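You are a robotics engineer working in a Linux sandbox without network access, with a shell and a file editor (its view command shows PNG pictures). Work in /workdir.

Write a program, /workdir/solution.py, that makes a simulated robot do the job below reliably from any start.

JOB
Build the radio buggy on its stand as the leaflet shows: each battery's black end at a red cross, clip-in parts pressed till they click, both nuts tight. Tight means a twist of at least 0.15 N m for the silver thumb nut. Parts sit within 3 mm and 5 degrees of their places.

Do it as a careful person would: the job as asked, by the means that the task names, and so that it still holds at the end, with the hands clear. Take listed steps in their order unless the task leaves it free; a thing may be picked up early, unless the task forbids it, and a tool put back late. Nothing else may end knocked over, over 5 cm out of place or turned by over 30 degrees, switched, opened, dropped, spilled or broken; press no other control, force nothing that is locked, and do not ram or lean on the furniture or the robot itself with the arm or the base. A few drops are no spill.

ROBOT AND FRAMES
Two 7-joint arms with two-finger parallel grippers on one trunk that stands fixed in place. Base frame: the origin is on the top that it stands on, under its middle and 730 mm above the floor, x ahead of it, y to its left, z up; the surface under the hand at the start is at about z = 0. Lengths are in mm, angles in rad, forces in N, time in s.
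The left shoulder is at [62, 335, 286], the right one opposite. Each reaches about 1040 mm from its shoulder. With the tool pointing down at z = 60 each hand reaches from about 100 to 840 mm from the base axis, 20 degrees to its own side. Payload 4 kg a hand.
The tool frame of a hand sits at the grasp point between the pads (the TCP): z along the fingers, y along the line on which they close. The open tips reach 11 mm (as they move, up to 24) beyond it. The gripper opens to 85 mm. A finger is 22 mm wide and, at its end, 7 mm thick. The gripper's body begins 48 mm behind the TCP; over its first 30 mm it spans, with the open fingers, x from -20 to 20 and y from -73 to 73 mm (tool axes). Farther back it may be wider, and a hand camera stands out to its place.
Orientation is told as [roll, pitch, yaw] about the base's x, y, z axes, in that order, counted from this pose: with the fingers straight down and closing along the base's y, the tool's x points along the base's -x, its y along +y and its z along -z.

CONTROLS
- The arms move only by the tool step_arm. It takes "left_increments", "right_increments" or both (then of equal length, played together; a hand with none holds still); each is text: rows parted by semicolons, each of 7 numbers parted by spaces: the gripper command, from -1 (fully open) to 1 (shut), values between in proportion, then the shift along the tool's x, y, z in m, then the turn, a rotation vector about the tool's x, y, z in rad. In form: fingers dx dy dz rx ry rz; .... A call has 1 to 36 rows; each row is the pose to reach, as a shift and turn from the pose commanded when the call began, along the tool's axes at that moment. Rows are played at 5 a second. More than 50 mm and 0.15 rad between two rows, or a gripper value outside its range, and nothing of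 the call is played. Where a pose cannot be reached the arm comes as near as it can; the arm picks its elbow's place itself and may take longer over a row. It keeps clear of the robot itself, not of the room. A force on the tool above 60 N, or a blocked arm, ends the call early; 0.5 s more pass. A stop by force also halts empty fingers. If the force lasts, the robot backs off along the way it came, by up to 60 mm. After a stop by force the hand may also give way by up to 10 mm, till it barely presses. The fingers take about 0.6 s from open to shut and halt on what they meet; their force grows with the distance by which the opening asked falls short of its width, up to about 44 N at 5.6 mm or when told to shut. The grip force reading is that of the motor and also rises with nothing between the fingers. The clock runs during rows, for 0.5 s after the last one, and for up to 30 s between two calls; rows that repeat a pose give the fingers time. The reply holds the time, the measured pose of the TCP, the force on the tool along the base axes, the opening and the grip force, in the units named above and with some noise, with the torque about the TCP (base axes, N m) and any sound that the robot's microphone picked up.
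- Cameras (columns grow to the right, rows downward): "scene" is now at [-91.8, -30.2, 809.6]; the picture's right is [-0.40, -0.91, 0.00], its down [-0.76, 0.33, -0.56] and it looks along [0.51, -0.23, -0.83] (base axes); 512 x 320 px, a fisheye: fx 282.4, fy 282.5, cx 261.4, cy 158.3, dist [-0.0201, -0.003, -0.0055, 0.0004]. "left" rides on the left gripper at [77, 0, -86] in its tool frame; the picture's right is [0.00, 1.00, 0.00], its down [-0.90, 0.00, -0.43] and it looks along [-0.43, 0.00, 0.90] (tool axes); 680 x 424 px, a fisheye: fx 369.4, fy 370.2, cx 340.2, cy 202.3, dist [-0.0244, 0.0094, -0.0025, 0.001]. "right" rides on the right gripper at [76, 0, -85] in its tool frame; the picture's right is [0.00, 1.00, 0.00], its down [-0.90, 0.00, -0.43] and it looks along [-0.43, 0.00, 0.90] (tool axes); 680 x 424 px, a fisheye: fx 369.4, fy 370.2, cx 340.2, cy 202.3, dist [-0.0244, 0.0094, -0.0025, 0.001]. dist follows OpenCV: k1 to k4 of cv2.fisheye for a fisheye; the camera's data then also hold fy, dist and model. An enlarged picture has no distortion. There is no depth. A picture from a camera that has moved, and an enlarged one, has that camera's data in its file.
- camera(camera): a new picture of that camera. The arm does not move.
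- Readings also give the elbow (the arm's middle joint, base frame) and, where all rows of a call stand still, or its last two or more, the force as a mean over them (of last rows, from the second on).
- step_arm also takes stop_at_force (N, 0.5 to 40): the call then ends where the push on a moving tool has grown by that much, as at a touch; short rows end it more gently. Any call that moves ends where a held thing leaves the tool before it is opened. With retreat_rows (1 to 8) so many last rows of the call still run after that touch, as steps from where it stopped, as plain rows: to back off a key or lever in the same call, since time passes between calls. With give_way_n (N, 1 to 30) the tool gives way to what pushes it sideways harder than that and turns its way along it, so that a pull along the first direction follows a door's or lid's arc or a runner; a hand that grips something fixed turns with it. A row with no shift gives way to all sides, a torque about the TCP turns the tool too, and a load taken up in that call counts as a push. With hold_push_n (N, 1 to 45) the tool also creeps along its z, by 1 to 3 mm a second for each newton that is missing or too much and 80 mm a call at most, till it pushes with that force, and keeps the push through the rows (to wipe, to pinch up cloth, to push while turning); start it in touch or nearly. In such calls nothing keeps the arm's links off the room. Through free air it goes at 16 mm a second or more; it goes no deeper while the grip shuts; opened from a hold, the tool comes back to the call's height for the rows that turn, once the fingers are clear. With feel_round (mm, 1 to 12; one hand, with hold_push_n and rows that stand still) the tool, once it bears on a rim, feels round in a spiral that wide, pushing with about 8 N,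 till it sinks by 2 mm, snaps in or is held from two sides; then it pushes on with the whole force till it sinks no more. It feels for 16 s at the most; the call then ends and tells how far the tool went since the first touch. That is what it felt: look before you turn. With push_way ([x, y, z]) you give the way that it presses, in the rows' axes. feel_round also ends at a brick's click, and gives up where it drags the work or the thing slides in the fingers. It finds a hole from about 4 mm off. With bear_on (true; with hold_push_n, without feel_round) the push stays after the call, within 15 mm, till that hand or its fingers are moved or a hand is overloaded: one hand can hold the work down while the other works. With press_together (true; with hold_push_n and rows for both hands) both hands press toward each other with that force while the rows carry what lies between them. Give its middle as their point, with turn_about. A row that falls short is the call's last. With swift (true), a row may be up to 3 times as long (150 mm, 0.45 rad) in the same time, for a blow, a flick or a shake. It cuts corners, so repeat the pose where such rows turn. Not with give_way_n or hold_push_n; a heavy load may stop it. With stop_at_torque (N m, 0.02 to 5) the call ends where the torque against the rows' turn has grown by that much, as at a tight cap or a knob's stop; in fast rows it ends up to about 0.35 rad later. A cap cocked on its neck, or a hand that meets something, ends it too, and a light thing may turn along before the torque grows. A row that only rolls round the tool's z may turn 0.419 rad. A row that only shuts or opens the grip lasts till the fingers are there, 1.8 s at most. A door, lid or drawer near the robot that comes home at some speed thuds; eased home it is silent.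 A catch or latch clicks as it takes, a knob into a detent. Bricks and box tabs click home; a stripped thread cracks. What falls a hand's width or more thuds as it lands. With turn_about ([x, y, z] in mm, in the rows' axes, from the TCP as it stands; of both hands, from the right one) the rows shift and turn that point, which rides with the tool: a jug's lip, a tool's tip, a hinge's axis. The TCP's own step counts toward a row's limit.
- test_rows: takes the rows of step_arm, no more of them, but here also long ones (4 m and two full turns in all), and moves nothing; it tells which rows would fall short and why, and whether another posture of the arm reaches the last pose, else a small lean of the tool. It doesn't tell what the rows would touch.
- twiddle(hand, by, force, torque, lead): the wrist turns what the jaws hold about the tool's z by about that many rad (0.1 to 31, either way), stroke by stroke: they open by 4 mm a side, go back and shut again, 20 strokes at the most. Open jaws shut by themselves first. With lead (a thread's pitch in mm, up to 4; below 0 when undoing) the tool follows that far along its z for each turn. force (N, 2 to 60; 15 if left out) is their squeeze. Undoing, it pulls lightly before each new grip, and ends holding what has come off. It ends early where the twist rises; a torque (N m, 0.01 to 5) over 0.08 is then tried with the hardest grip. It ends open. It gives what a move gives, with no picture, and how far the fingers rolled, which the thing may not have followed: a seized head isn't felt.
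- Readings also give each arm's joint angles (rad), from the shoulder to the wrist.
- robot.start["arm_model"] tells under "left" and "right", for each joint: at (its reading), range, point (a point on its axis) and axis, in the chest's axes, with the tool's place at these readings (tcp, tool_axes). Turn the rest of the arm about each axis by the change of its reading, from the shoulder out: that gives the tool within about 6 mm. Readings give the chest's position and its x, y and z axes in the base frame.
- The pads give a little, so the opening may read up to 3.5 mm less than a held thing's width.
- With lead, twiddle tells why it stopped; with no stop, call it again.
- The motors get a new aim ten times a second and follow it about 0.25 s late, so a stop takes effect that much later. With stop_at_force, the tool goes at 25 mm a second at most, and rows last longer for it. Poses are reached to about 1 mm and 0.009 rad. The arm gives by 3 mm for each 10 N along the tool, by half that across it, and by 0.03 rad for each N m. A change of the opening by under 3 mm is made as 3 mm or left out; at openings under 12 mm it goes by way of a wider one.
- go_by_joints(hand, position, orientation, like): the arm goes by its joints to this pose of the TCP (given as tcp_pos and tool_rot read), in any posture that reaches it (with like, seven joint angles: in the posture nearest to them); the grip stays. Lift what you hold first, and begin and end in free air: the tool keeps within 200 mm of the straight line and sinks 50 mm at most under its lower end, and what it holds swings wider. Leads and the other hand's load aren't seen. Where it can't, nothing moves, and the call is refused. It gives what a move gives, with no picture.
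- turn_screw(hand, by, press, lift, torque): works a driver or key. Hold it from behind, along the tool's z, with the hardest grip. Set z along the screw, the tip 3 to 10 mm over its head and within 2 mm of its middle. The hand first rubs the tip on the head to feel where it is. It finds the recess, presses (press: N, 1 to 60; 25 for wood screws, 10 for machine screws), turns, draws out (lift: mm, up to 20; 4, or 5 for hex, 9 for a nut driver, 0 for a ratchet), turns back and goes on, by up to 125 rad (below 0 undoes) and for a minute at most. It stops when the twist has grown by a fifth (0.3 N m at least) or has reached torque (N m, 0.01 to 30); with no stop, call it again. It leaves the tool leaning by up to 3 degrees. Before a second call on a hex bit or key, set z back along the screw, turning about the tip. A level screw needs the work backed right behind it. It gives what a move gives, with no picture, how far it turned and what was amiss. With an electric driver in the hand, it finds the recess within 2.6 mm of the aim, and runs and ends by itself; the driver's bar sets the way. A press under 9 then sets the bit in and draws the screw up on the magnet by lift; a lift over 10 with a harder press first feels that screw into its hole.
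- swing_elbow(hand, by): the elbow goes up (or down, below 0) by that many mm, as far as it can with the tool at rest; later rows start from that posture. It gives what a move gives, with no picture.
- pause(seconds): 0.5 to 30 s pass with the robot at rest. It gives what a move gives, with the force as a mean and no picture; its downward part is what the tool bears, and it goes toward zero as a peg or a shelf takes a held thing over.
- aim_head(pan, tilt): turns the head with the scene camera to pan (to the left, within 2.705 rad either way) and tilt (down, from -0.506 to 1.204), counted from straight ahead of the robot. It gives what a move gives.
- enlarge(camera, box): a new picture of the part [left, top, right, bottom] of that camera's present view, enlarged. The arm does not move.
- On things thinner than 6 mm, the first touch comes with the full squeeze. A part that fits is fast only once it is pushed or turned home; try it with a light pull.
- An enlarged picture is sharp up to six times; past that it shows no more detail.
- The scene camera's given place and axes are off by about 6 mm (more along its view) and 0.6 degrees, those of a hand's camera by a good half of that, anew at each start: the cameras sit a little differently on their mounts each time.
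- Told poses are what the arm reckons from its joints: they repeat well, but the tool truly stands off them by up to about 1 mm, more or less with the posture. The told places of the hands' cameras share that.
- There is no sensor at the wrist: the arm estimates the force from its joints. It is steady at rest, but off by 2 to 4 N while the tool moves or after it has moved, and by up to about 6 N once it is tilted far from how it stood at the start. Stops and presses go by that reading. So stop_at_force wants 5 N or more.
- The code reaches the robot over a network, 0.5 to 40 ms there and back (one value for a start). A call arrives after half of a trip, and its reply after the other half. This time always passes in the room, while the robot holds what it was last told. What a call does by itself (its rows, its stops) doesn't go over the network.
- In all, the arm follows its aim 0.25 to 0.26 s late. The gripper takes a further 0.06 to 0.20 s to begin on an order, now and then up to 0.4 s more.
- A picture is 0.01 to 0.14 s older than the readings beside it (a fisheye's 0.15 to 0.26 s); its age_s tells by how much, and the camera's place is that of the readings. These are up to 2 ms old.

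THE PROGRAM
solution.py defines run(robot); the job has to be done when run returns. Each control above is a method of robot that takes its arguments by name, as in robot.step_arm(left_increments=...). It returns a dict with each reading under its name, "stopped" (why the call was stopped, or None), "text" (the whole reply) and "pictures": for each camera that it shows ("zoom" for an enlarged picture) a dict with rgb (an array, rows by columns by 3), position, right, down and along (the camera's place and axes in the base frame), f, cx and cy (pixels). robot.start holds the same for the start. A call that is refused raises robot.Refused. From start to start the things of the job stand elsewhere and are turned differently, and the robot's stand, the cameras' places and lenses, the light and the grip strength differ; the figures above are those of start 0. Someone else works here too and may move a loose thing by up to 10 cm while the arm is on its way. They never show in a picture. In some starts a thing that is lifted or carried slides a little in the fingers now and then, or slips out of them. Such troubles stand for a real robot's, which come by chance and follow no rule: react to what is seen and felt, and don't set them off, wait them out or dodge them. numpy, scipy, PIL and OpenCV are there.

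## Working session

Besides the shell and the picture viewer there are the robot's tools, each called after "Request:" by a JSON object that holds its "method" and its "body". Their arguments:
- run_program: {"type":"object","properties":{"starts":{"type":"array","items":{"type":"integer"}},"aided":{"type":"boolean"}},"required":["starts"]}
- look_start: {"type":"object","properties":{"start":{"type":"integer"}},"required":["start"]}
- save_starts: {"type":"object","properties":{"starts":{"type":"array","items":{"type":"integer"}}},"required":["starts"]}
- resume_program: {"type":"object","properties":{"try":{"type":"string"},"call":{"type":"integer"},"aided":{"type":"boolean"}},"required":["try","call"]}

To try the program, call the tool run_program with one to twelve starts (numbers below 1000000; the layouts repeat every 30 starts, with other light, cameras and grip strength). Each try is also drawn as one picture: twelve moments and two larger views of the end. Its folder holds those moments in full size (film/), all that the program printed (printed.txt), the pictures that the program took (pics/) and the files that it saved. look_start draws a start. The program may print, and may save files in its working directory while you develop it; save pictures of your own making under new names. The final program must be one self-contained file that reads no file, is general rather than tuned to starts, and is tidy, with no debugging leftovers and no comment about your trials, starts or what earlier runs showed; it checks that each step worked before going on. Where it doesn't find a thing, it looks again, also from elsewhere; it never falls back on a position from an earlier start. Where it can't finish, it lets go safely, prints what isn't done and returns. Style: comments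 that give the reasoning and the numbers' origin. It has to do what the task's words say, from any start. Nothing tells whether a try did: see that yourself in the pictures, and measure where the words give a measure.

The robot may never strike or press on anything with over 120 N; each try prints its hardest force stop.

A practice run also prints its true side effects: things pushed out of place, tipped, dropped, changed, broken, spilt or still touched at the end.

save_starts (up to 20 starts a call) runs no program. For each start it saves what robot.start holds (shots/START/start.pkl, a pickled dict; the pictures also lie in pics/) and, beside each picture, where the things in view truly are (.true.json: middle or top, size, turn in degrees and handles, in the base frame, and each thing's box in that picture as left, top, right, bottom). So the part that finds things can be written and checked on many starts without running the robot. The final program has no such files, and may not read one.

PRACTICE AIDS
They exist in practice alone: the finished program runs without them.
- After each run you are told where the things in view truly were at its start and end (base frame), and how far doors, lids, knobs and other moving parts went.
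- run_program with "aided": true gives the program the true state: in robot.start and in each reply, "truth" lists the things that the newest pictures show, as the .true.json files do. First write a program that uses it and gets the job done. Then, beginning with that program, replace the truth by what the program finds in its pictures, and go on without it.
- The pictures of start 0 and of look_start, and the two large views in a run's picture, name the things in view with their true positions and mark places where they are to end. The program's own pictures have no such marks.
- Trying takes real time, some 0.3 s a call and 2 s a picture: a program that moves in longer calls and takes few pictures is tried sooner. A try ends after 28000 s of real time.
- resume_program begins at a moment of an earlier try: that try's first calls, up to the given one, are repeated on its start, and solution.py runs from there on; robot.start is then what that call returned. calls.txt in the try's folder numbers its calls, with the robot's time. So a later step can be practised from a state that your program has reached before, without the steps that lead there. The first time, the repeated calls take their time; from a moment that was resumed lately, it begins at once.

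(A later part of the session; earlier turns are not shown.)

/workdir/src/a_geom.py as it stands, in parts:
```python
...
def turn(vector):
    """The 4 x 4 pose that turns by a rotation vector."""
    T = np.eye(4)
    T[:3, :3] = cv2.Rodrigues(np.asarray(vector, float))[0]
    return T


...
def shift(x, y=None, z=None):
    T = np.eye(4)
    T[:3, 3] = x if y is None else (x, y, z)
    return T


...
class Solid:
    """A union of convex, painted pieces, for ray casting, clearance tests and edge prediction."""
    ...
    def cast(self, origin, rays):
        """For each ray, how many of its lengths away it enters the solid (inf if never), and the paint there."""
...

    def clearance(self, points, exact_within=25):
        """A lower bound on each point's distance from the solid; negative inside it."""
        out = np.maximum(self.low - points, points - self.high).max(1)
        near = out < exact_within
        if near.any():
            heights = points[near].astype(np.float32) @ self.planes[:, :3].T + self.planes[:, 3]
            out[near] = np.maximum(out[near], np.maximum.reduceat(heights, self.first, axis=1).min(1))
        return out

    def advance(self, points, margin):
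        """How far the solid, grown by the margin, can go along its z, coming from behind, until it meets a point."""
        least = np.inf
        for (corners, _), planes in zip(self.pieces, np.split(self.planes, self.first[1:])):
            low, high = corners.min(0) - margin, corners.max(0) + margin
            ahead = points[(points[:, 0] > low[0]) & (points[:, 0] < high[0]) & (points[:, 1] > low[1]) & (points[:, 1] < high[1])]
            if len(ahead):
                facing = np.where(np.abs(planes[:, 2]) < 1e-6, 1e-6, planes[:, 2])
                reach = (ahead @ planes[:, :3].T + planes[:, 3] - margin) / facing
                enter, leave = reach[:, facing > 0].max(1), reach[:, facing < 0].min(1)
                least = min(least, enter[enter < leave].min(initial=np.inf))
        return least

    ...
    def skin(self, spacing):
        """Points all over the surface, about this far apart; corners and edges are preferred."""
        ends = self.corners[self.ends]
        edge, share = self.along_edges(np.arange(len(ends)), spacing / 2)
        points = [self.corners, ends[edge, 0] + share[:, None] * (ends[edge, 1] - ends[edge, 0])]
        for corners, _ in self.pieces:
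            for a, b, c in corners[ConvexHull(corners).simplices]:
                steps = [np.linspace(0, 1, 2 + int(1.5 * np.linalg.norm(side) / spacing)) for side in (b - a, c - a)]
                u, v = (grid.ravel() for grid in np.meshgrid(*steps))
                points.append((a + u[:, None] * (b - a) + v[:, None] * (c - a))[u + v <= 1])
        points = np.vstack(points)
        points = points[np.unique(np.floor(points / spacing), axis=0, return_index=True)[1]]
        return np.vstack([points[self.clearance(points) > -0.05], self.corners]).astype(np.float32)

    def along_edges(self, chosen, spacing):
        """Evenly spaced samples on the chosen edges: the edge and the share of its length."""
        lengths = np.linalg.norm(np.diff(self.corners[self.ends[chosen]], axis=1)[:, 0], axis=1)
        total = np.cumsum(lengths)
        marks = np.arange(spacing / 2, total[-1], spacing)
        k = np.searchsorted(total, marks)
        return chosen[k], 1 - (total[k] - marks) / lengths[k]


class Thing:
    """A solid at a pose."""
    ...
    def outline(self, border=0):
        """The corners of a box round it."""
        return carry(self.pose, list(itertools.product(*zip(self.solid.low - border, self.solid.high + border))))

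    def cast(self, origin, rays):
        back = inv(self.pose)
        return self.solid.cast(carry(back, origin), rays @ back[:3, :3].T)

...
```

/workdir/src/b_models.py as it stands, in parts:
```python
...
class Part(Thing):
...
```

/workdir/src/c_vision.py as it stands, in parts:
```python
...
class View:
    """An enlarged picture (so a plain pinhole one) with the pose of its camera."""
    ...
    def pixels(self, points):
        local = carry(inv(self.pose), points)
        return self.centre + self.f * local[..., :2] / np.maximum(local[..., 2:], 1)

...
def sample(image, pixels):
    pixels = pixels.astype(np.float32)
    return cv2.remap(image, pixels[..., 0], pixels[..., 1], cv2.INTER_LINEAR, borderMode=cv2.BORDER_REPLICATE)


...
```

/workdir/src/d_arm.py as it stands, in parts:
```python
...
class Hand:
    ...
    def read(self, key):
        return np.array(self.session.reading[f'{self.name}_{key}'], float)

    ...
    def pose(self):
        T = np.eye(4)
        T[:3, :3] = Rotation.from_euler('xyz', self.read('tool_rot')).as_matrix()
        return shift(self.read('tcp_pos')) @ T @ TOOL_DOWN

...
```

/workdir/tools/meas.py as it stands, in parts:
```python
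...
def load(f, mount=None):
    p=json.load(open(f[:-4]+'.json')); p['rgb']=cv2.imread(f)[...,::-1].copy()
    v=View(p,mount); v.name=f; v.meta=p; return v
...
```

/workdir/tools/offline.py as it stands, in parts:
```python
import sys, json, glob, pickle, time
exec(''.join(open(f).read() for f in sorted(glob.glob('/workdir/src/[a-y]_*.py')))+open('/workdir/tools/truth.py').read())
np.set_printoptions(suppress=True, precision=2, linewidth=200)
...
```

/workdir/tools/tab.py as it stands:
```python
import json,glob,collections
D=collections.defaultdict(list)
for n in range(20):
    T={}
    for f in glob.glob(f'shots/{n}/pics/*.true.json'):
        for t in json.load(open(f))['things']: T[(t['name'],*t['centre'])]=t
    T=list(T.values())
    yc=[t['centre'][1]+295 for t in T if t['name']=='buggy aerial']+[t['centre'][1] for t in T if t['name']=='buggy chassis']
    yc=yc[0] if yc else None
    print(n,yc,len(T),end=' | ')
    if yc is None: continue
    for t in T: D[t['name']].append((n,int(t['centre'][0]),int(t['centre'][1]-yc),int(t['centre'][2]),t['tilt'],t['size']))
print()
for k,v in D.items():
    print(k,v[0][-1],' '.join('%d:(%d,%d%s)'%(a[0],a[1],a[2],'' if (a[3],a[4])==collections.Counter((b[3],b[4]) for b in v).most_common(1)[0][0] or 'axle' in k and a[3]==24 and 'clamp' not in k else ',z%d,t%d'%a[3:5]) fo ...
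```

```bash
cd /workdir
ls runs | tail -12; df -h /workdir | tail -1; python3 -c "
import pickle
d=pickle.load(open('runs/024_start0/survey.pkl','rb')); print(d.keys()); print(d['aimed'].keys()); print({k:(v if k!='rgb' else v.shape) for k,v in d['tiles'][7]['pictures']['zoom'].items()});print({k:(v if k!='rgb' else v.shape) for k,v in d.get('aimed_pic',d['aimed'])['pictures']['scene'].items()}); print(d['tiles'][7]['truth'])"
```

```text
024_start8
024_start9
025_start10
025_start11
025_start12
025_start13
025_start14
025_start15
025_start16
025_start17
025_start18
025_start19
/dev/vda        252G  2.5G   79G   4% /
dict_keys(['start', 'aimed', 'aimed_pic', 'tiles'])
dict_keys(['stopped', 'text', 'time_s', 'left_tcp_pos', 'left_tool_rot', 'left_ft_force', 'left_wrist_torque', 'left_finger_gap', 'left_gripper_force', 'left_joint angles', 'left_elbow', 'right_tcp_pos', 'right_tool_rot', 'right_ft_force', 'right_wrist_torque', 'right_finger_gap', 'right_gripper_force', 'right_joint angles', 'right_elbow', 'chest position', 'chest axes', 'head pan, tilt', 'truth', 'pictures'])
{'position': array([-9.430e+01, -1.000e-01,  8.007e+02]), 'right': array([-0.0024, -1.    ,  0.    ]), 'down': array([-0.8916,  0.0021, -0.4528]), 'along': array([ 0.4528, -0.0011, -0.8916]), 'f': 1163.1, 'cx': 279.6, 'cy': 248.1, 'age_s': 0.187, 'rgb': (512, 512, 3)}
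{'position': array([-9.430e+01, -1.000e-01,  8.007e+02]), 'right': array([-0.0024, -1.    ,  0.    ]), 'down': array([-0.8916,  0.0022, -0.4528]), 'along': array([ 0.4528, -0.0011, -0.8916]), 'f': 282.4, 'cx': 261.4, 'cy': 158.3, 'fy': 282.5, 'dist': array([-0.0201, -0.003 , -0.0055,  0.0004]), 'model': 'fisheye', 'age_s': 0.209, 'rgb': (320, 512, 3)}
[{'name': 'geared rear axle', 'centre': [190.0, 74.0, 24.0], 'size': [48.0, 108.0, 48.0], 'yaw': -95.0, 'tilt': 23, 'foot_top_z': [-8.0, 55.0]}, {'name': 'plain front axle', 'centre': [224.0, 175.0, 24.0], 'size': [48.0, 108.0, 48.0], 'yaw': -74.0, 'tilt': 8, 'foot_top_z': [-3.0, 51.0]}, {'name': 'buggy body', 'centre': [208.0, -493.0, 16.0], 'size': [220.0, 56.0, 33.0], 'yaw': 37.0, 'tilt': 0, 'foot_top_z': [0.0, 33.0]}, {'name': 'toy motor', 'centre': [392.0, 183.0, 8.0], 'size': [15.0, 34.0, 20.0], 'yaw': -114.0, 'tilt': 90, 'foot_top_z': [0.0, 15.0]}, {'name': 'gearbox cover', 'centre': [401.0, 287.0, 14.0], 'size': [46.0, 54.0, 29.0], 'yaw': 111.0, 'tilt': 0, 'foot_top_z': [0.0, 29.0]}, {'name': 'axle clamp', 'centre': [540.0, 205.0, 11.0], 'size': [28.0, 54.0, 23.0], 'yaw': -139.0, 'tilt': 0, 'foot_top_z': [0.0, 23.0]}, {'name': 'orange battery', 'centre': [449.0, 225.0, 7.0], 'size': [50.0, 14.0, 14.0], 'yaw': -21.0, 'tilt': 0, 'foot_top_z': [0.0, 14.0]}, {'name': 'orange battery', 'centre': [454.0, 120.0, 17.0], 'size': [50.0, 14.0, 14.0], 'yaw': -178.0, 'tilt': 0, 'foot_top_z': [10.0, 24.0]}, {'name': 'orange battery', 'centre': [368.0, 13.0, 7.0], 'size': [50.0, 14.0, 14.0], 'yaw': -48.0, 'tilt': 40, 'foot_top_z': [-3.0, 17.0]}, {'name': 'radio receiver', 'centre': [221.0, -185.0, 9.0], 'size': [24.0, 36.0, 17.0], 'yaw': 48.0, 'tilt': 0, 'foot_top_z': [0.0, 17.0]}, {'name': 'buggy bumper', 'centre': [382.0, -263.0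, 7.0], 'size': [28.0, 62.0, 14.0], 'yaw': 176.0, 'tilt': 0, 'foot_top_z': [0.0, 14.0]}, {'name': 'silver thumb nut', 'centre': [364.0, -358.0, 14.0], 'size': [26.0, 26.0, 28.0], 'yaw': 43.0, 'tilt': 0, 'foot_top_z': [0.0, 28.0]}, {'name': 'silver thumb nut', 'centre': [545.0, -434.0, 14.0], 'size': [26.0, 26.0, 28.0], 'yaw': -92.0, 'tilt': 0, 'foot_top_z': [0.0, 28.0]}, {'name': 'buggy aerial', 'centre': [450.0, -445.0, 58.0], 'size': [12.0, 12.0, 91.0], 'yaw': -90.0, 'tilt': 0, 'foot_top_z': [12.0, 103.0]}, {'name': 'buggy wing', 'centre': [509.0, -514.0, 12.0], 'size': [34.0, 89.0, 66.0], 'yaw': 87.0, 'tilt': 75, 'foot_top_z': [-13.0, 37.0]}, {'name': 'buggy leaflet', 'centre': [604.0, -147.0, 133.0], 'size': [420.0, 193.0, 265.0], 'yaw': -88.0, 'tilt': 0, 'foot_top_z': [0.0, 265.0]}]
```

```bash
cd /workdir && cat > tools/surv.py <<'E'
exec(open('/workdir/tools/meas.py').read())
def survey(n):
    d=pickle.load(open(glob.glob('/workdir/runs/02[45]_start%d/survey.pkl'%n)[0],'rb'))
    views=[View(t['pictures']['zoom']) for t in d['tiles']]
    T={}
    for t in [*d['tiles'],d['start'],d['aimed']]:
        for x in t['truth']: T[(x['name'],*x['centre'])]=x
    return d,views,list(T.values())
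def ortho(views,xs=(-200,850),ys=(-850,750),s=1.5,z=0):
    gx,gy=np.meshgrid(np.arange(xs[1],xs[0],-s),np.arange(ys[1],ys[0],-s),indexing='ij')
    P=np.stack([gx,gy,gx*0+z],-1); out=np.zeros(P.shape,'uint8'); best=np.zeros(gx.shape)
    for v in views:
        px=v.pixels(P); m=np.minimum(px,v.size-1-px).min(-1); im=sample(v.rgb,px); k=m>best; out[k]=im[k]; best[k]=m[k]
    return out
E
python3 -c "
exec(open('tools/surv.py').read())
d,V,T=survey(17)
print([(round(v.f),v.centre.round()) for v in V])
a=ortho(V); d,V,T=survey(3); b=ortho(V)
cv2.imwrite('view/a.png',np.vstack([a,b])[...,::-1])"
```

```text
[(257, array([550., 550.])), (575, array([828., 250.])), (258, array([554., -43.])), (837, array([642., 624.])), (988, array([664., 248.])), (828, array([ 641., -124.])), (1002, array([278., 648.])), (1163, array([279., 248.])), (991, array([ 278., -148.])), (869, array([-100.,  631.])), (1022, array([-120.,  248.])), (856, array([ -97., -129.])), (460, array([-233.,  524.])), (627, array([-315.,  249.])), (452, array([-229.,  -20.]))]
```

View /workdir/view/a.png

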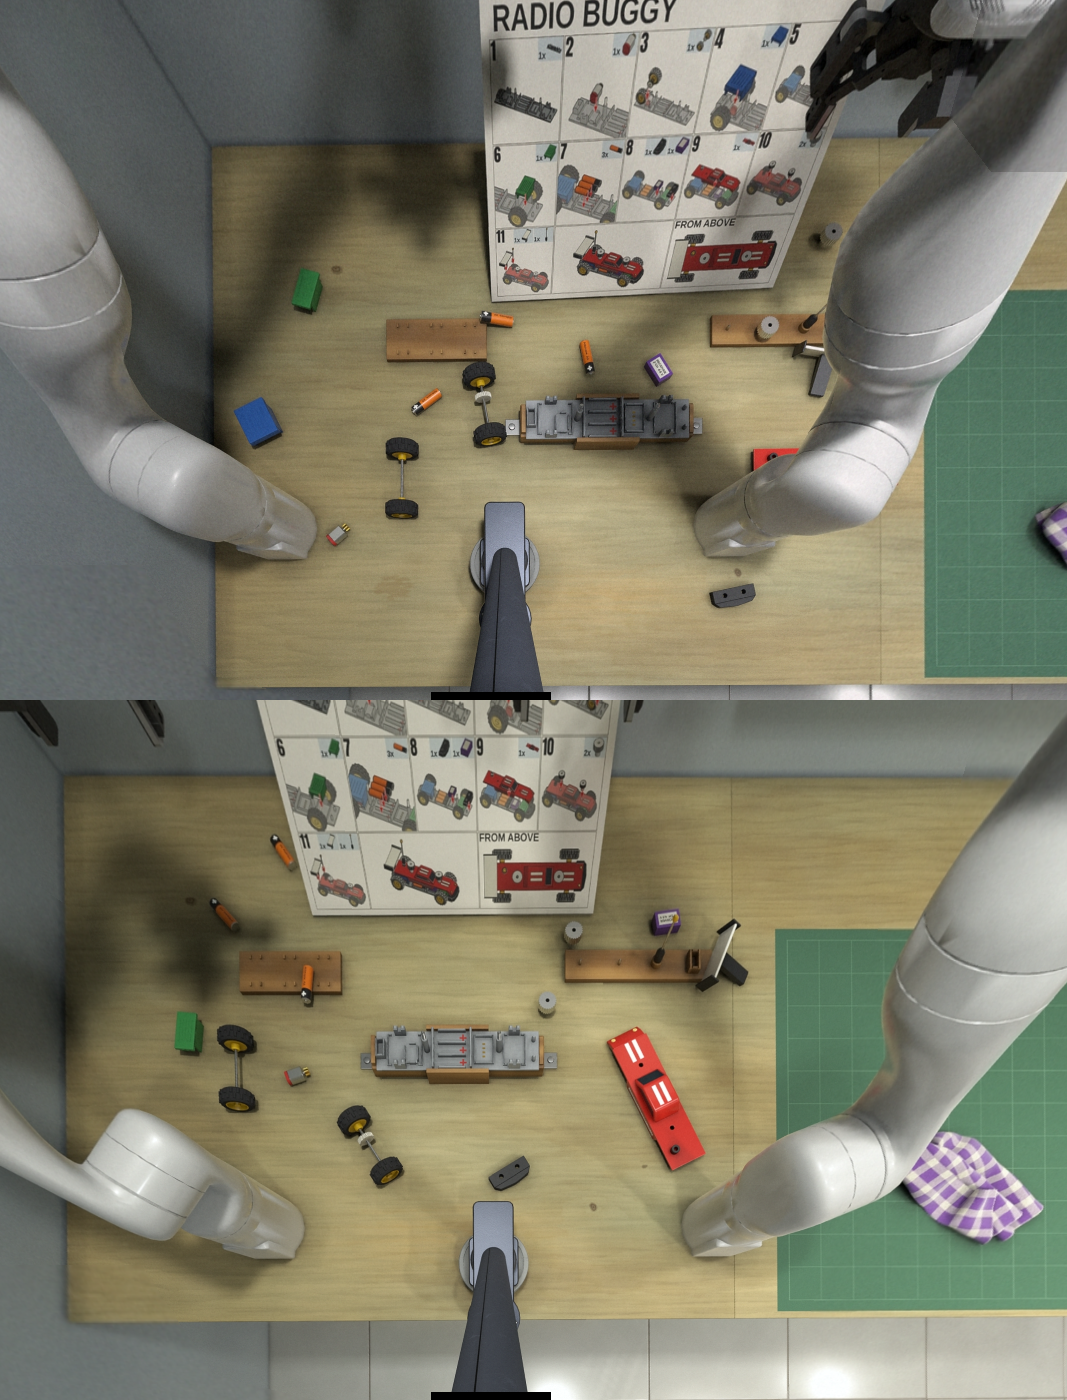

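```bash
cd /workdir && cat > tools/truth.py <<'E'
def truth_kind(name):
    return {'geared rear axle': REAR_AXLE, 'plain front axle': FRONT_AXLE, 'buggy body': BODY, 'toy motor': MOTOR, 'gearbox cover': COVER, 'axle clamp': CLAMP,
            'orange battery': BATTERY, 'radio receiver': RECEIVER, 'buggy bumper': BUMPER, 'silver thumb nut': NUT, 'buggy aerial': AERIAL, 'buggy wing': WING}.get(name)
def truth_part(t):
    k = truth_kind(t['name']); yaw = np.radians(t['yaw']); R = np.eye(4)
    if k is MOTOR: yaw -= np.pi / 2; R = turn(Y * np.pi / 2)
    if k is WING: R = turn(-Y * np.radians(t['tilt']))
    return Part(k, shift(t['centre']) @ turn(Z * yaw) @ R @ shift(-k.solid.middle))
def truth_fixed(T):
    xa, ya = [t['centre'][:2] for t in T if t['name'] == 'buggy aerial'][0]; dx, yc = xa - 450, ya + 295
    out = [Thing(CHASSIS, shift(310 + dx, yc, DECK) @ turn(-Z * np.pi / 2)), Thing(BATTERY_RACK, shift(440 + dx, yc + 251, 0)), Thing(AERIAL_RACK, shift(450 + dx, yc - 295, 0))]
    for l in [t for t in T if t['name'] == 'buggy leaflet'][:1]:
        out.append(Thing(LEAFLET, shift(*l['centre'][:2], 0) @ turn(Z * np.radians(l['yaw'] + 90)) @ shift(-96.5, 0, 0)))
    return out, (dx, yc)
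def truth_room(room, T):
    T = list({(t['name'], *t['centre']): t for t in T}.values())
    room.parts = [truth_part(t) for t in T if truth_kind(t['name'])]
    fixed, (dx, yc) = truth_fixed(T)
    room.chassis, room.racks = fixed[0], fixed[1:3]
    room.furniture += fixed[3:] + [
        Thing(Solid([box((-300, 900), (yc + 580, yc + 900), (0, 1200), 'robot')]), np.eye(4)),
        Thing(Solid([box((735 + dx, 900), (-1200, 1200), (0, 1200), 'robot')]), np.eye(4)),
        Thing(Solid([box((670 + dx, 900), (-1200, yc - 250), (170, 270), 'robot')]), np.eye(4))]
E
cat > tools/colours.py <<'E'
exec(open('/workdir/tools/surv.py').read()); exec(open('/workdir/tools/truth.py').read())
import collections
def feats(log): return np.stack([log.mean(-1), log[...,0]-log[...,1], log[...,1]-log[...,2]],-1)
S=collections.defaultdict(list)
for n in range(20):
    d,V,T=survey(n); fixed,(dx,yc)=truth_fixed(T)
    parts=[truth_part(t) for t in T if truth_kind(t['name'])]
    o=ortho(V,(100+dx,500+dx),(-300,300),3); F=feats(np.log(o+6.)).reshape(-1,3)
    F=F[(F[:,2]>0.15)&(F[:,1]>-0.1)&(F[:,1]<0.3)]; ref=np.r_[np.percentile(F[:,0],70),np.median(F[:,1:],axis=0)]
    best=lambda t:max(V,key=lambda v:np.minimum(v.pixels(t.middle),511-v.pixels(t.middle)).min()/v.f**0)
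    ch=fixed[0]; p0=ch.pose.copy(); s=fit([best(ch)],ch,[],(15,15,.3,.004,.004,.02),(20,12,6,3,1.5)); off=(ch.pose-p0)[:3,3]
    print(n,ref,'chassis',round(s,2),off,end=' '); res=[]
    for t in fixed[1:]+parts: t.pose=shift(off)@t.pose
    for t in fixed+parts:
        v=best(t); p0=t.pose.copy()
        s=fit([v],t,[],(5,5,.3,.004,.004,.02),(6,3,1.5)); res.append(s)
        if s<0.55 and t.solid is not LEAFLET: continue
        px=v.pixels(t.outline()); lo,hi=np.clip(px.min(0),0,511).astype(int),np.clip(px.max(0),0,511).astype(int)
        g=np.stack(np.meshgrid(np.arange(lo[0],hi[0]),np.arange(lo[1],hi[1])),-1); 
        if g.size>40000: g=g[::3,::3]
        dep,pa=v.cast([t],g.reshape(-1,2)); pa=pa.reshape(g.shape[:2]); f=feats(v.log[g[...,1],g[...,0]])-ref
        for k in np.unique(pa):
            if k==0: continue
            m=cv2.erode((pa==k).astype('uint8'),np.ones((3,3)))>0
            if m.sum()>3: S[(t.kind.name if hasattr(t,'kind') else 'fixed%d'%fixed.index(t),PAINTS[k])].append(f[m][np.random.randint(m.sum(),size=200)])
    print(np.array(res))
    for name,xs,ys in (('table',(0+dx,700+dx),(yc-450,yc+560)),('mat',(300+dx,480+dx),(yc-800,yc-520)),('wall',(760+dx,850+dx),(yc+300,yc+560))):
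        f=feats(np.log(cv2.GaussianBlur(ortho(V,xs,ys,1.5),(0,0),.7)+6.)).reshape(-1,3)-ref
        if name=='table': f=f[(np.abs(f[:,1])<0.15)&(np.abs(f[:,2])<0.2)]
        if name=='mat': f=f[f[:,1]<-0.25]
        if len(f): S[('bg',name)].append(f[np.random.randint(len(f),size=1000)])
pickle.dump(dict(S),open('/workdir/view/col.pkl','wb'))
for k in sorted(S,key=lambda k:k[::-1]):
    a=np.vstack(S[k]); print('%-14s %-7s n=%2d'%(*k,len(S[k])),*(np.percentile(a[:,i],(5,25,50,75,95)) for i in range(3)))
E
python3 tools/colours.py
```

```text
0 [4.85 0.1  0.3 ] chassis 0.77 [-12.16   4.86  -0.89] [0.77 0.62 0.62 0.67 0.84 0.69 0.34 0.73 0.41 0.37 0.4  0.89 0.9  0.96 0.75 0.93 0.42 0.58 0.69]
1 [ 5.24 -0.03  0.2 ] chassis 0.73 [-2.71  1.05 -1.01] [0.74 0.83 0.62 0.65 0.9  0.86 0.93 0.89 0.85 0.87 0.73 0.81 0.86 0.99 0.97 0.9  0.9  0.82 0.84]
2 [4.95 0.08 0.35] chassis 0.81 [-11.92   5.41  -0.49] [0.81 0.81 0.67 0.61 0.87 0.88 0.91 0.86 0.87 0.9  0.84 0.9  0.78 0.9  0.96 0.9  0.91 0.86 0.79]
3 [5.02 0.07 0.32] chassis 0.76 [-0.99 11.91 -0.91] [0.76 0.87 0.78 0.61 0.84 0.86 0.91 0.92 0.07 0.88 0.8  0.85 0.74 0.98 0.93 0.9  0.94 0.74 0.89]
4 [4.87 0.07 0.32] chassis 0.82 [ 3.03  6.91 -0.18] [0.82 0.89 0.8  0.87 0.92 0.45 0.92 0.73 0.89 0.87 0.83 0.8  0.99 0.83 0.92 0.92 0.87 0.37]
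5 [4.86 0.07 0.31] chassis 0.81 [-4.81  0.27 -0.07] [0.81 0.88 0.81 0.6  0.86 0.87 0.13 0.85 0.91 0.94 0.87 0.91 0.81 1.   0.96 0.91 0.93 0.83 0.86]
6 [5.08 0.12 0.3 ] chassis 0.82 [-1.34  6.25  0.76] [0.82 0.81 0.84 0.6  0.82 0.85 0.2  0.55 0.84 0.84 0.91 0.9  0.87 1.   0.98 0.97 0.92 0.85 0.84]
7 [4.99 0.1  0.35] chassis 0.81 [-8.8  -2.92 -0.04] [0.81 0.91 0.86 0.8  0.74 0.91 0.89 0.86 0.85 0.9  0.75 0.84 0.99 0.99 0.96 0.98 0.88 0.92]
8 [4.74 0.06 0.29] chassis 0.77 [ 4.06  1.36 -0.92] [0.77 0.86 0.84 0.67 0.9  0.93 0.95 0.95 0.88 0.86 0.89 0.91 0.89 0.99 0.99 0.96 0.92 0.77 0.9 ]
9 [5.02 0.1  0.36] chassis 0.81 [-6.94 -5.59 -0.02] [0.81 0.89 0.78 0.85 0.83 0.86 0.94 0.82 0.85 0.86 0.9  0.87 0.99 0.95 0.92 0.95 0.81 0.93]
10 [4.99 0.12 0.35] chassis 0.8 [-2.05  3.44 -0.35] [0.81 0.88 0.78 0.84 0.89 0.64 0.87 0.9  0.89 0.89 0.85 0.86 0.97 0.98 0.94 0.5  0.88 0.95]
11 [5.15 0.09 0.29] chassis 0.8 [ 0.84 -8.39 -0.19] [0.81 0.87 0.78 0.62 0.89 0.91 0.89 0.84 0.83 0.9  0.81 0.89 0.92 0.99 0.93 0.9  0.9  0.88 0.83]
12 [4.87 0.12 0.33] chassis 0.79 [-2.04  1.84 -0.61] [0.8  0.82 0.8  0.62 0.86 0.88 0.89 0.9  0.85 0.86 0.81 0.86 0.77 0.94 0.89 0.92 0.91 0.83 0.86]
13 [4.92 0.04 0.27] chassis 0.82 [-0.41 -0.58 -0.06] [0.84 0.9  0.81 0.67 0.9  0.92 0.83 0.9  0.89 0.86 0.85 0.52 0.84 0.95 0.99 0.93 0.95 0.84 0.93]
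14 [4.94 0.12 0.3 ] chassis 0.83 [-2.51 -6.09  0.06] [0.83 0.91 0.83 0.54 0.9  0.89 0.9  0.94 0.89 0.93 0.92 0.83 0.92 0.98 0.96 0.93 0.93 0.8  0.89]
15 [4.9  0.13 0.33] chassis 0.81 [-7.62  1.25 -0.77] [0.82 0.86 0.76 0.69 0.88 0.9  0.91 0.96 0.89 0.62 0.91 0.9  0.82 0.97 0.94 0.93 0.91 0.83 0.52]
16 [5.27 0.12 0.32] chassis 0.55 [-6.23 -3.92 -0.54] [0.57 0.43 0.61 0.58 0.72 0.32 0.89 0.88 0.28 0.22 0.62 0.67 0.91 0.51 0.74 0.49 0.92 0.85 0.81]
17 [4.95 0.07 0.29] chassis 0.8 [ 0.08 -3.88 -0.37] [0.81 0.86 0.57 0.3  0.84 0.89 0.07 0.92 0.88 0.87 0.92 0.78 0.84 0.95 0.98 0.94 0.92 0.54 0.54]
18 [4.9  0.05 0.31] chassis 0.83 [-4.02 -1.6  -0.26] [0.84 0.9  0.83 0.41 0.89 0.91 0.58 0.92 0.85 0.89 0.88 0.9  0.88 0.99 0.97 0.92 0.9  0.84 0.91]
19 [4.63 0.11 0.32] chassis 0.78 [-5.53  1.53 -0.45] [0.79 0.89 0.83 0.7  0.9  0.8  0.95 0.87 0.88 0.1  0.86 0.89 0.91 1.   0.71 0.92 0.91 0.75 0.86]
aerial         black   n=19 [-1.83 -1.6  -1.48 -1.33 -0.97] [-0.03  0.    0.04  0.1   0.19] [-0.23 -0.16 -0.08 -0.01  0.12]
battery        black   n=58 [-1.59 -1.32 -0.89 -0.42  0.27] [-0.09 -0.07 -0.05 -0.01  0.11] [-0.3  -0.27 -0.24 -0.13  0.  ]
body           black   n=15 [-1.77 -1.21 -1.08 -0.98 -0.7 ] [-0.36 -0.27 -0.22  0.04  0.72] [-0.46 -0.42 -0.39 -0.32 -0.22]
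bumper         black   n=20 [-1.74 -1.2  -0.84 -0.7  -0.51] [-0.1  -0.08 -0.07 -0.05  0.01] [-0.33 -0.31 -0.29 -0.25 -0.06]
front axle     black   n=19 [-1.73 -1.36 -1.22 -1.14 -1.05] [-0.09 -0.08 -0.07 -0.05  0.02] [-0.32 -0.31 -0.29 -0.25 -0.02]
rear axle      black   n=20 [-1.62 -1.23 -1.1  -1.02 -0.94] [-0.09 -0.08 -0.07 -0.05  0.01] [-0.32 -0.31 -0.29 -0.26 -0.07]
wing           black   n=17 [-1.6  -1.15 -1.   -0.66 -0.3 ] [-0.09 -0.08 -0.06 -0.02  0.03] [-0.32 -0.29 -0.26 -0.1   0.03]
gearbox cover  blue    n=17 [-1.4  -0.92 -0.54 -0.41 -0.03] [-0.71 -0.66 -0.6  -0.47 -0.27] [-0.86 -0.84 -0.8  -0.74 -0.57]
motor          brass   n=20 [-1.39 -1.05 -0.76 -0.39  0.06] [-0.02  0.08  0.14  0.17  0.22] [-0.05  0.3   0.5   0.65  0.9 ]
axle clamp     green   n=17 [-1.28 -0.93 -0.64 -0.46 -0.33] [-0.84 -0.79 -0.75 -0.64 -0.41] [0.16 0.23 0.26 0.28 0.35]
fixed0         grey    n=20 [-0.73 -0.33 -0.08  0.04  0.16] [-0.11 -0.1  -0.09 -0.09 -0.08] [-0.33 -0.32 -0.31 -0.31 -0.29]
body           hole    n= 1 [-2.32 -2.24 -2.13 -1.9  -1.38] [0.33 0.59 0.82 1.   1.35] [-0.1  -0.08 -0.01  0.03  0.14]
bumper         hole    n=19 [-2.85 -2.44 -2.18 -2.   -1.12] [-0.16 -0.1  -0.07 -0.04  0.01] [-0.36 -0.32 -0.29 -0.27 -0.15]
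thumb nut      hole    n=33 [-2.2  -1.62 -1.42 -1.19 -0.8 ] [-0.1  -0.07 -0.05 -0.01  0.07] [-0.3  -0.25 -0.21 -0.17 -0.11]
bg             mat     n=20 [-0.56 -0.43 -0.35 -0.29 -0.17] [-0.44 -0.42 -0.41 -0.4  -0.38] [-0.12 -0.11 -0.1  -0.09 -0.07]
thumb nut      mirror  n=37 [-1.02 -0.6  -0.32 -0.24 -0.19] [-0.02 -0.01  0.    0.01  0.05] [-0.04 -0.02 -0.    0.02  0.07]
battery        orange  n=58 [-1.03 -0.69 -0.53 -0.38 -0.06] [0.19 0.48 0.53 0.56 0.58] [0.03 0.43 0.59 0.74 0.89]
fixed3         paper   n=16 [-1.25 -0.39  0.09  0.24  0.3 ] [-0.14 -0.06 -0.06 -0.05  0.23] [-0.32 -0.25 -0.24 -0.22 -0.18]
receiver       purple  n=19 [-1.25 -0.89 -0.6  -0.21 -0.01] [0.14 0.2  0.25 0.3  0.35] [-0.94 -0.83 -0.75 -0.64 -0.38]
body           red     n=15 [-0.97 -0.6  -0.48 -0.31  0.05] [0.25 0.87 1.03 1.16 1.32] [-0.25 -0.2  -0.17 -0.14 -0.04]
motor          red     n=20 [-1.24 -0.89 -0.67 -0.4  -0.12] [0.07 0.59 0.75 0.88 0.98] [-0.25 -0.21 -0.14 -0.02  0.04]
thumb nut      silver  n=37 [-0.37 -0.02  0.12  0.34  0.6 ] [-0.1  -0.09 -0.07 -0.05 -0.02] [-0.32 -0.29 -0.27 -0.25 -0.21]
aerial         steel   n=19 [-0.68 -0.57 -0.47 -0.4  -0.29] [0.   0.02 0.03 0.04 0.07] [-0.05  0.01  0.04  0.07  0.11]
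battery        steel   n= 9 [-1.89 -0.81 -0.57 -0.5  -0.4 ] [-0.03 -0.    0.01  0.02  0.2 ] [-0.18 -0.03 -0.01  0.05  0.15]
fixed0         steel   n=20 [-0.42 -0.23 -0.06  0.23  0.49] [-0.1  -0.09 -0.08 -0.06 -0.03] [-0.31 -0.3  -0.28 -0.27 -0.24]
fixed2         steel   n=20 [-1.03 -0.74 -0.59 -0.42 -0.2 ] [0.05 0.13 0.17 0.19 0.23] [-0.12  0.    0.07  0.11  0.21]
front axle     steel   n=18 [-0.76 -0.43 -0.3  -0.17 -0.01] [-0.08 -0.07 -0.06 -0.05 -0.  ] [-0.26 -0.24 -0.22 -0.19 -0.03]
motor          steel   n=20 [-0.74 -0.54 -0.35  0.11  0.61] [-0.12 -0.09 -0.08 -0.03  0.04] [-0.32 -0.28 -0.25 -0.13  0.  ]
rear axle      steel   n=17 [-0.55 -0.37 -0.23 -0.07  0.13] [-0.08 -0.07 -0.06 -0.05 -0.03] [-0.27 -0.25 -0.24 -0.21 -0.17]
bg             table   n=20 [-0.9  -0.39 -0.16 -0.01  0.11] [-0.03 -0.01  0.    0.02  0.04] [-0.11 -0.01  0.01  0.03  0.05]
bg             wall    n=20 [-1.5  -0.63 -0.53 -0.47 -0.41] [-0.14 -0.13 -0.12 -0.1  -0.06] [-0.31 -0.29 -0.28 -0.26 -0.22]
body           white   n= 6 [0.29 0.32 0.51 0.57 0.62] [-0.12 -0.09 -0.08 -0.04  0.03] [-0.35 -0.32 -0.31 -0.28 -0.2 ]
rear axle      white   n=20 [-0.52 -0.34  0.11  0.25  0.32] [-0.07 -0.06 -0.05 -0.03 -0.  ] [-0.23 -0.22 -0.2  -0.14 -0.07]
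receiver       white   n=19 [-0.04  0.18  0.32  0.46  0.56] [-0.08 -0.07 -0.07 -0.05 -0.02] [-0.32 -0.28 -0.26 -0.25 -0.22]
wing           white   n=17 [-0.74 -0.25  0.09  0.23  0.5 ] [-0.08 -0.06 -0.05 -0.03  0.  ] [-0.27 -0.23 -0.2  -0.17 -0.02]
fixed0         wood    n=20 [-1.14 -0.97 -0.87 -0.66 -0.09] [0.14 0.17 0.19 0.21 0.23] [0.05 0.16 0.21 0.24 0.28]
fixed1         wood    n=19 [-1.33 -0.77 -0.53 -0.41 -0.28] [0.16 0.19 0.2  0.22 0.28] [0.06 0.1  0.13 0.15 0.31]
fixed2         wood    n=20 [-1.33 -0.72 -0.47 -0.3  -0.12] [0.09 0.16 0.19 0.2  0.24] [-0.03  0.05  0.1   0.14  0.27]
aerial         yellow  n=19 [-0.75 -0.57 -0.41 -0.22  0.09] [0.01 0.09 0.12 0.14 0.17] [0.02 0.51 0.87 1.11 1.29]
front axle     yellow  n=18 [-1.45 -1.16 -0.99 -0.75 -0.39] [0.11 0.14 0.16 0.18 0.2 ] [0.39 0.75 1.03 1.3  1.58]
rear axle      yellow  n=20 [-1.34 -1.01 -0.84 -0.55 -0.2 ] [0.1  0.13 0.15 0.18 0.2 ] [0.44 0.73 0.98 1.24 1.53]
```

```bash
cd /workdir && python3 - <<'E'
import numpy as np
T=dict(table=(-0.1,0,0),mat=(-.35,-.41,-.10),wood=(-.5,.2,.14),grey=(-.1,-.09,-.31),blue=(-.55,-.62,-.81),green=(-.6,-.75,.26),purple=(-.6,.25,-.76),red=(-.5,.95,-.16),orange=(-.5,.53,.62),yellow=(-.8,.15,.98),black=(-1.1,-.07,-.29),white=(.25,-.07,-.26),steel=(-.3,-.07,-.25),brass=(-.7,.14,.55),hole=(-1.8,-.07,-.25),mirror=(-.35,0,0),silver=(.1,-.07,-.27),paper=(.1,-.06,-.24),robot=(-1.4,-.07,-.28))
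for k,(b,u,v) in T.items():
    b+=5.0;u+=.08;v+=.30; g=b-(u-v)/3; print("'%s': (%d, %d, %d),"%(k,*np.round(np.exp([g+u,g,g-v])-6)),end=' ')
E
python3 - <<'E'
import re
s=open('/workdir/src/a_geom.py').read()
old=s[s.index("    def clearance(self, points, exact_within=25):\n        \"\"\"A lower"):s.index("    def advance(")]
new='''    def heights(self, points):
        """How far each point lies outside each piece, by its faces."""
        return np.vstack([np.maximum.reduceat(chunk.astype(np.float32) @ self.planes[:, :3].T + self.planes[:, 3], self.first, axis=1)
                          for chunk in np.array_split(points, 1 + len(points) // 4000)])

    def clearance(self, points, exact_within=25):
        """A lower bound on each point's distance from the solid; negative inside it."""
        out = np.maximum(self.low - points, points - self.high).max(1)
        near = out < exact_within
        if near.any():
            out[near] = np.maximum(out[near], self.heights(points[near]).min(1))
        return out

'''
s=s.replace(old,new)
old=s[s.index("        points = np.vstack(points)\n        points = points[np.unique"):s.index("    def along_edges")]
new='''        points = np.vstack(points)
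        points = points[self.clearance(points) > -0.05]
        return points[np.unique(np.floor(points / spacing), axis=0, return_index=True)[1]].astype(np.float32)

    @functools.cache
    def skin_paints(self, spacing):
        return self.paints[self.heights(self.skin(spacing)).argmin(1)]

'''
s=s.replace(old,new)
s=s.replace("return points[np.unique(np.floor(points / spacing), axis=0, return_index=True)[1]].astype(np.float32)","points = points[np.unique(np.floor(points / spacing), axis=0, return_index=True)[1]]\n        return np.vstack([points, self.corners]).astype(np.float32)")
open('/workdir/src/a_geom.py','w').write(s)
E
cat tools/offline.py tools/t_plan.py
```

```text
'table': (151, 139, 101), 'mat': (84, 119, 96), 'wood': (120, 89, 55), 'grey': (127, 128, 130), 'blue': (44, 80, 138), 'green': (57, 117, 64), 'purple': (81, 57, 93), 'red': (181, 61, 52), 'orange': (178, 94, 34), 'yellow': (113, 89, 20), 'black': (44, 43, 43), 'white': (188, 186, 179), 'steel': (107, 105, 100), 'brass': (107, 85, 33), 'hole': (19, 19, 18), 'mirror': (116, 107, 77), 'silver': (161, 159, 154), 'paper': (164, 160, 151), 'robot': (31, 31, 30), import sys, json, glob, pickle, time
exec(''.join(open(f).read() for f in sorted(glob.glob('/workdir/src/[a-y]_*.py')))+open('/workdir/tools/truth.py').read())
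np.set_printoptions(suppress=True, precision=2, linewidth=200)
class Fake:
    def __init__(s,n): s.start=pickle.load(open('/workdir/shots/%d/start.pkl'%n,'rb'))
def setup(n):
    S=Session(Fake(n)); H=[Hand(S,'left'),Hand(S,'right')]; room=Room(H)
    T=[]
    for f in glob.glob('/workdir/shots/%d/pics/*.true.json'%n):
        J=json.load(open(f)); T+=J if isinstance(J,list) else J['things']
    truth_room(room,T)
    for h in H: h.resting=room.parking(h)
    return room,H
exec(open('/workdir/tools/offline.py').read())
ST=[(MOTOR,(-66,-6.5,13),0),(REAR_AXLE,(-82,0,13),0),(COVER,(-76,0,0),0),(FRONT_AXLE,(82,0,13),0),(CLAMP,(82,0,0),0),(BATTERY,(-8,BAYS[0],7),3.5),(BATTERY,(-8,BAYS[1],7),3.5),(BATTERY,(-8,0,7),9.5),
(BUMPER,(110,0,0),0),(RECEIVER,(38,0,0),0),(BODY,(0,0,32),0),(NUT,(-44,0,34.5),0),(NUT,(60,0,34.5),0),(AERIAL,(-76,13,35.6),0),(WING,(-110.4,0,0),0)]
for n in map(int,sys.argv[1:]):
    room,H=setup(n); print('start',n,len(room.parts))
    for kind,pos,up in ST:
        P=[p for p in room.parts if p.kind is kind and not p.fitted]
        goal=room.chassis.pose@shift(pos)
        if not P: room.parts.append(Part(kind,goal)); room.parts[-1].fitted=True; continue
        t=time.time(); pl=plan_move(room,P[0],[P[0].pose],[shift(up*Z)@goal],H)
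        if pl is None: print('  %-14s NONE'%kind.name,P[0].middle.round(),'%.1fs'%(time.time()-t))
        else:
            A,B=pl.start@pl.grip,pl.goal@pl.grip; tip=carry(inv(room.chassis.pose)@B,(0,0,tip_reach(pl.hold.width)))
            print('  %-14s %-5s cost %.2f ax %d open %2d lean %2.0f %2.0f'%(kind.name,pl.hand.name,pl.cost,pl.hold.axis,pl.opening,np.degrees(lean(A)),np.degrees(lean(B))),'tip',tip.round(1),'cam',(inv(room.chassis.pose)@B)[:3,0].round(1),'%.1fs'%(time.time()-t))
        P[0].pose=goal; P[0].fitted=True
```

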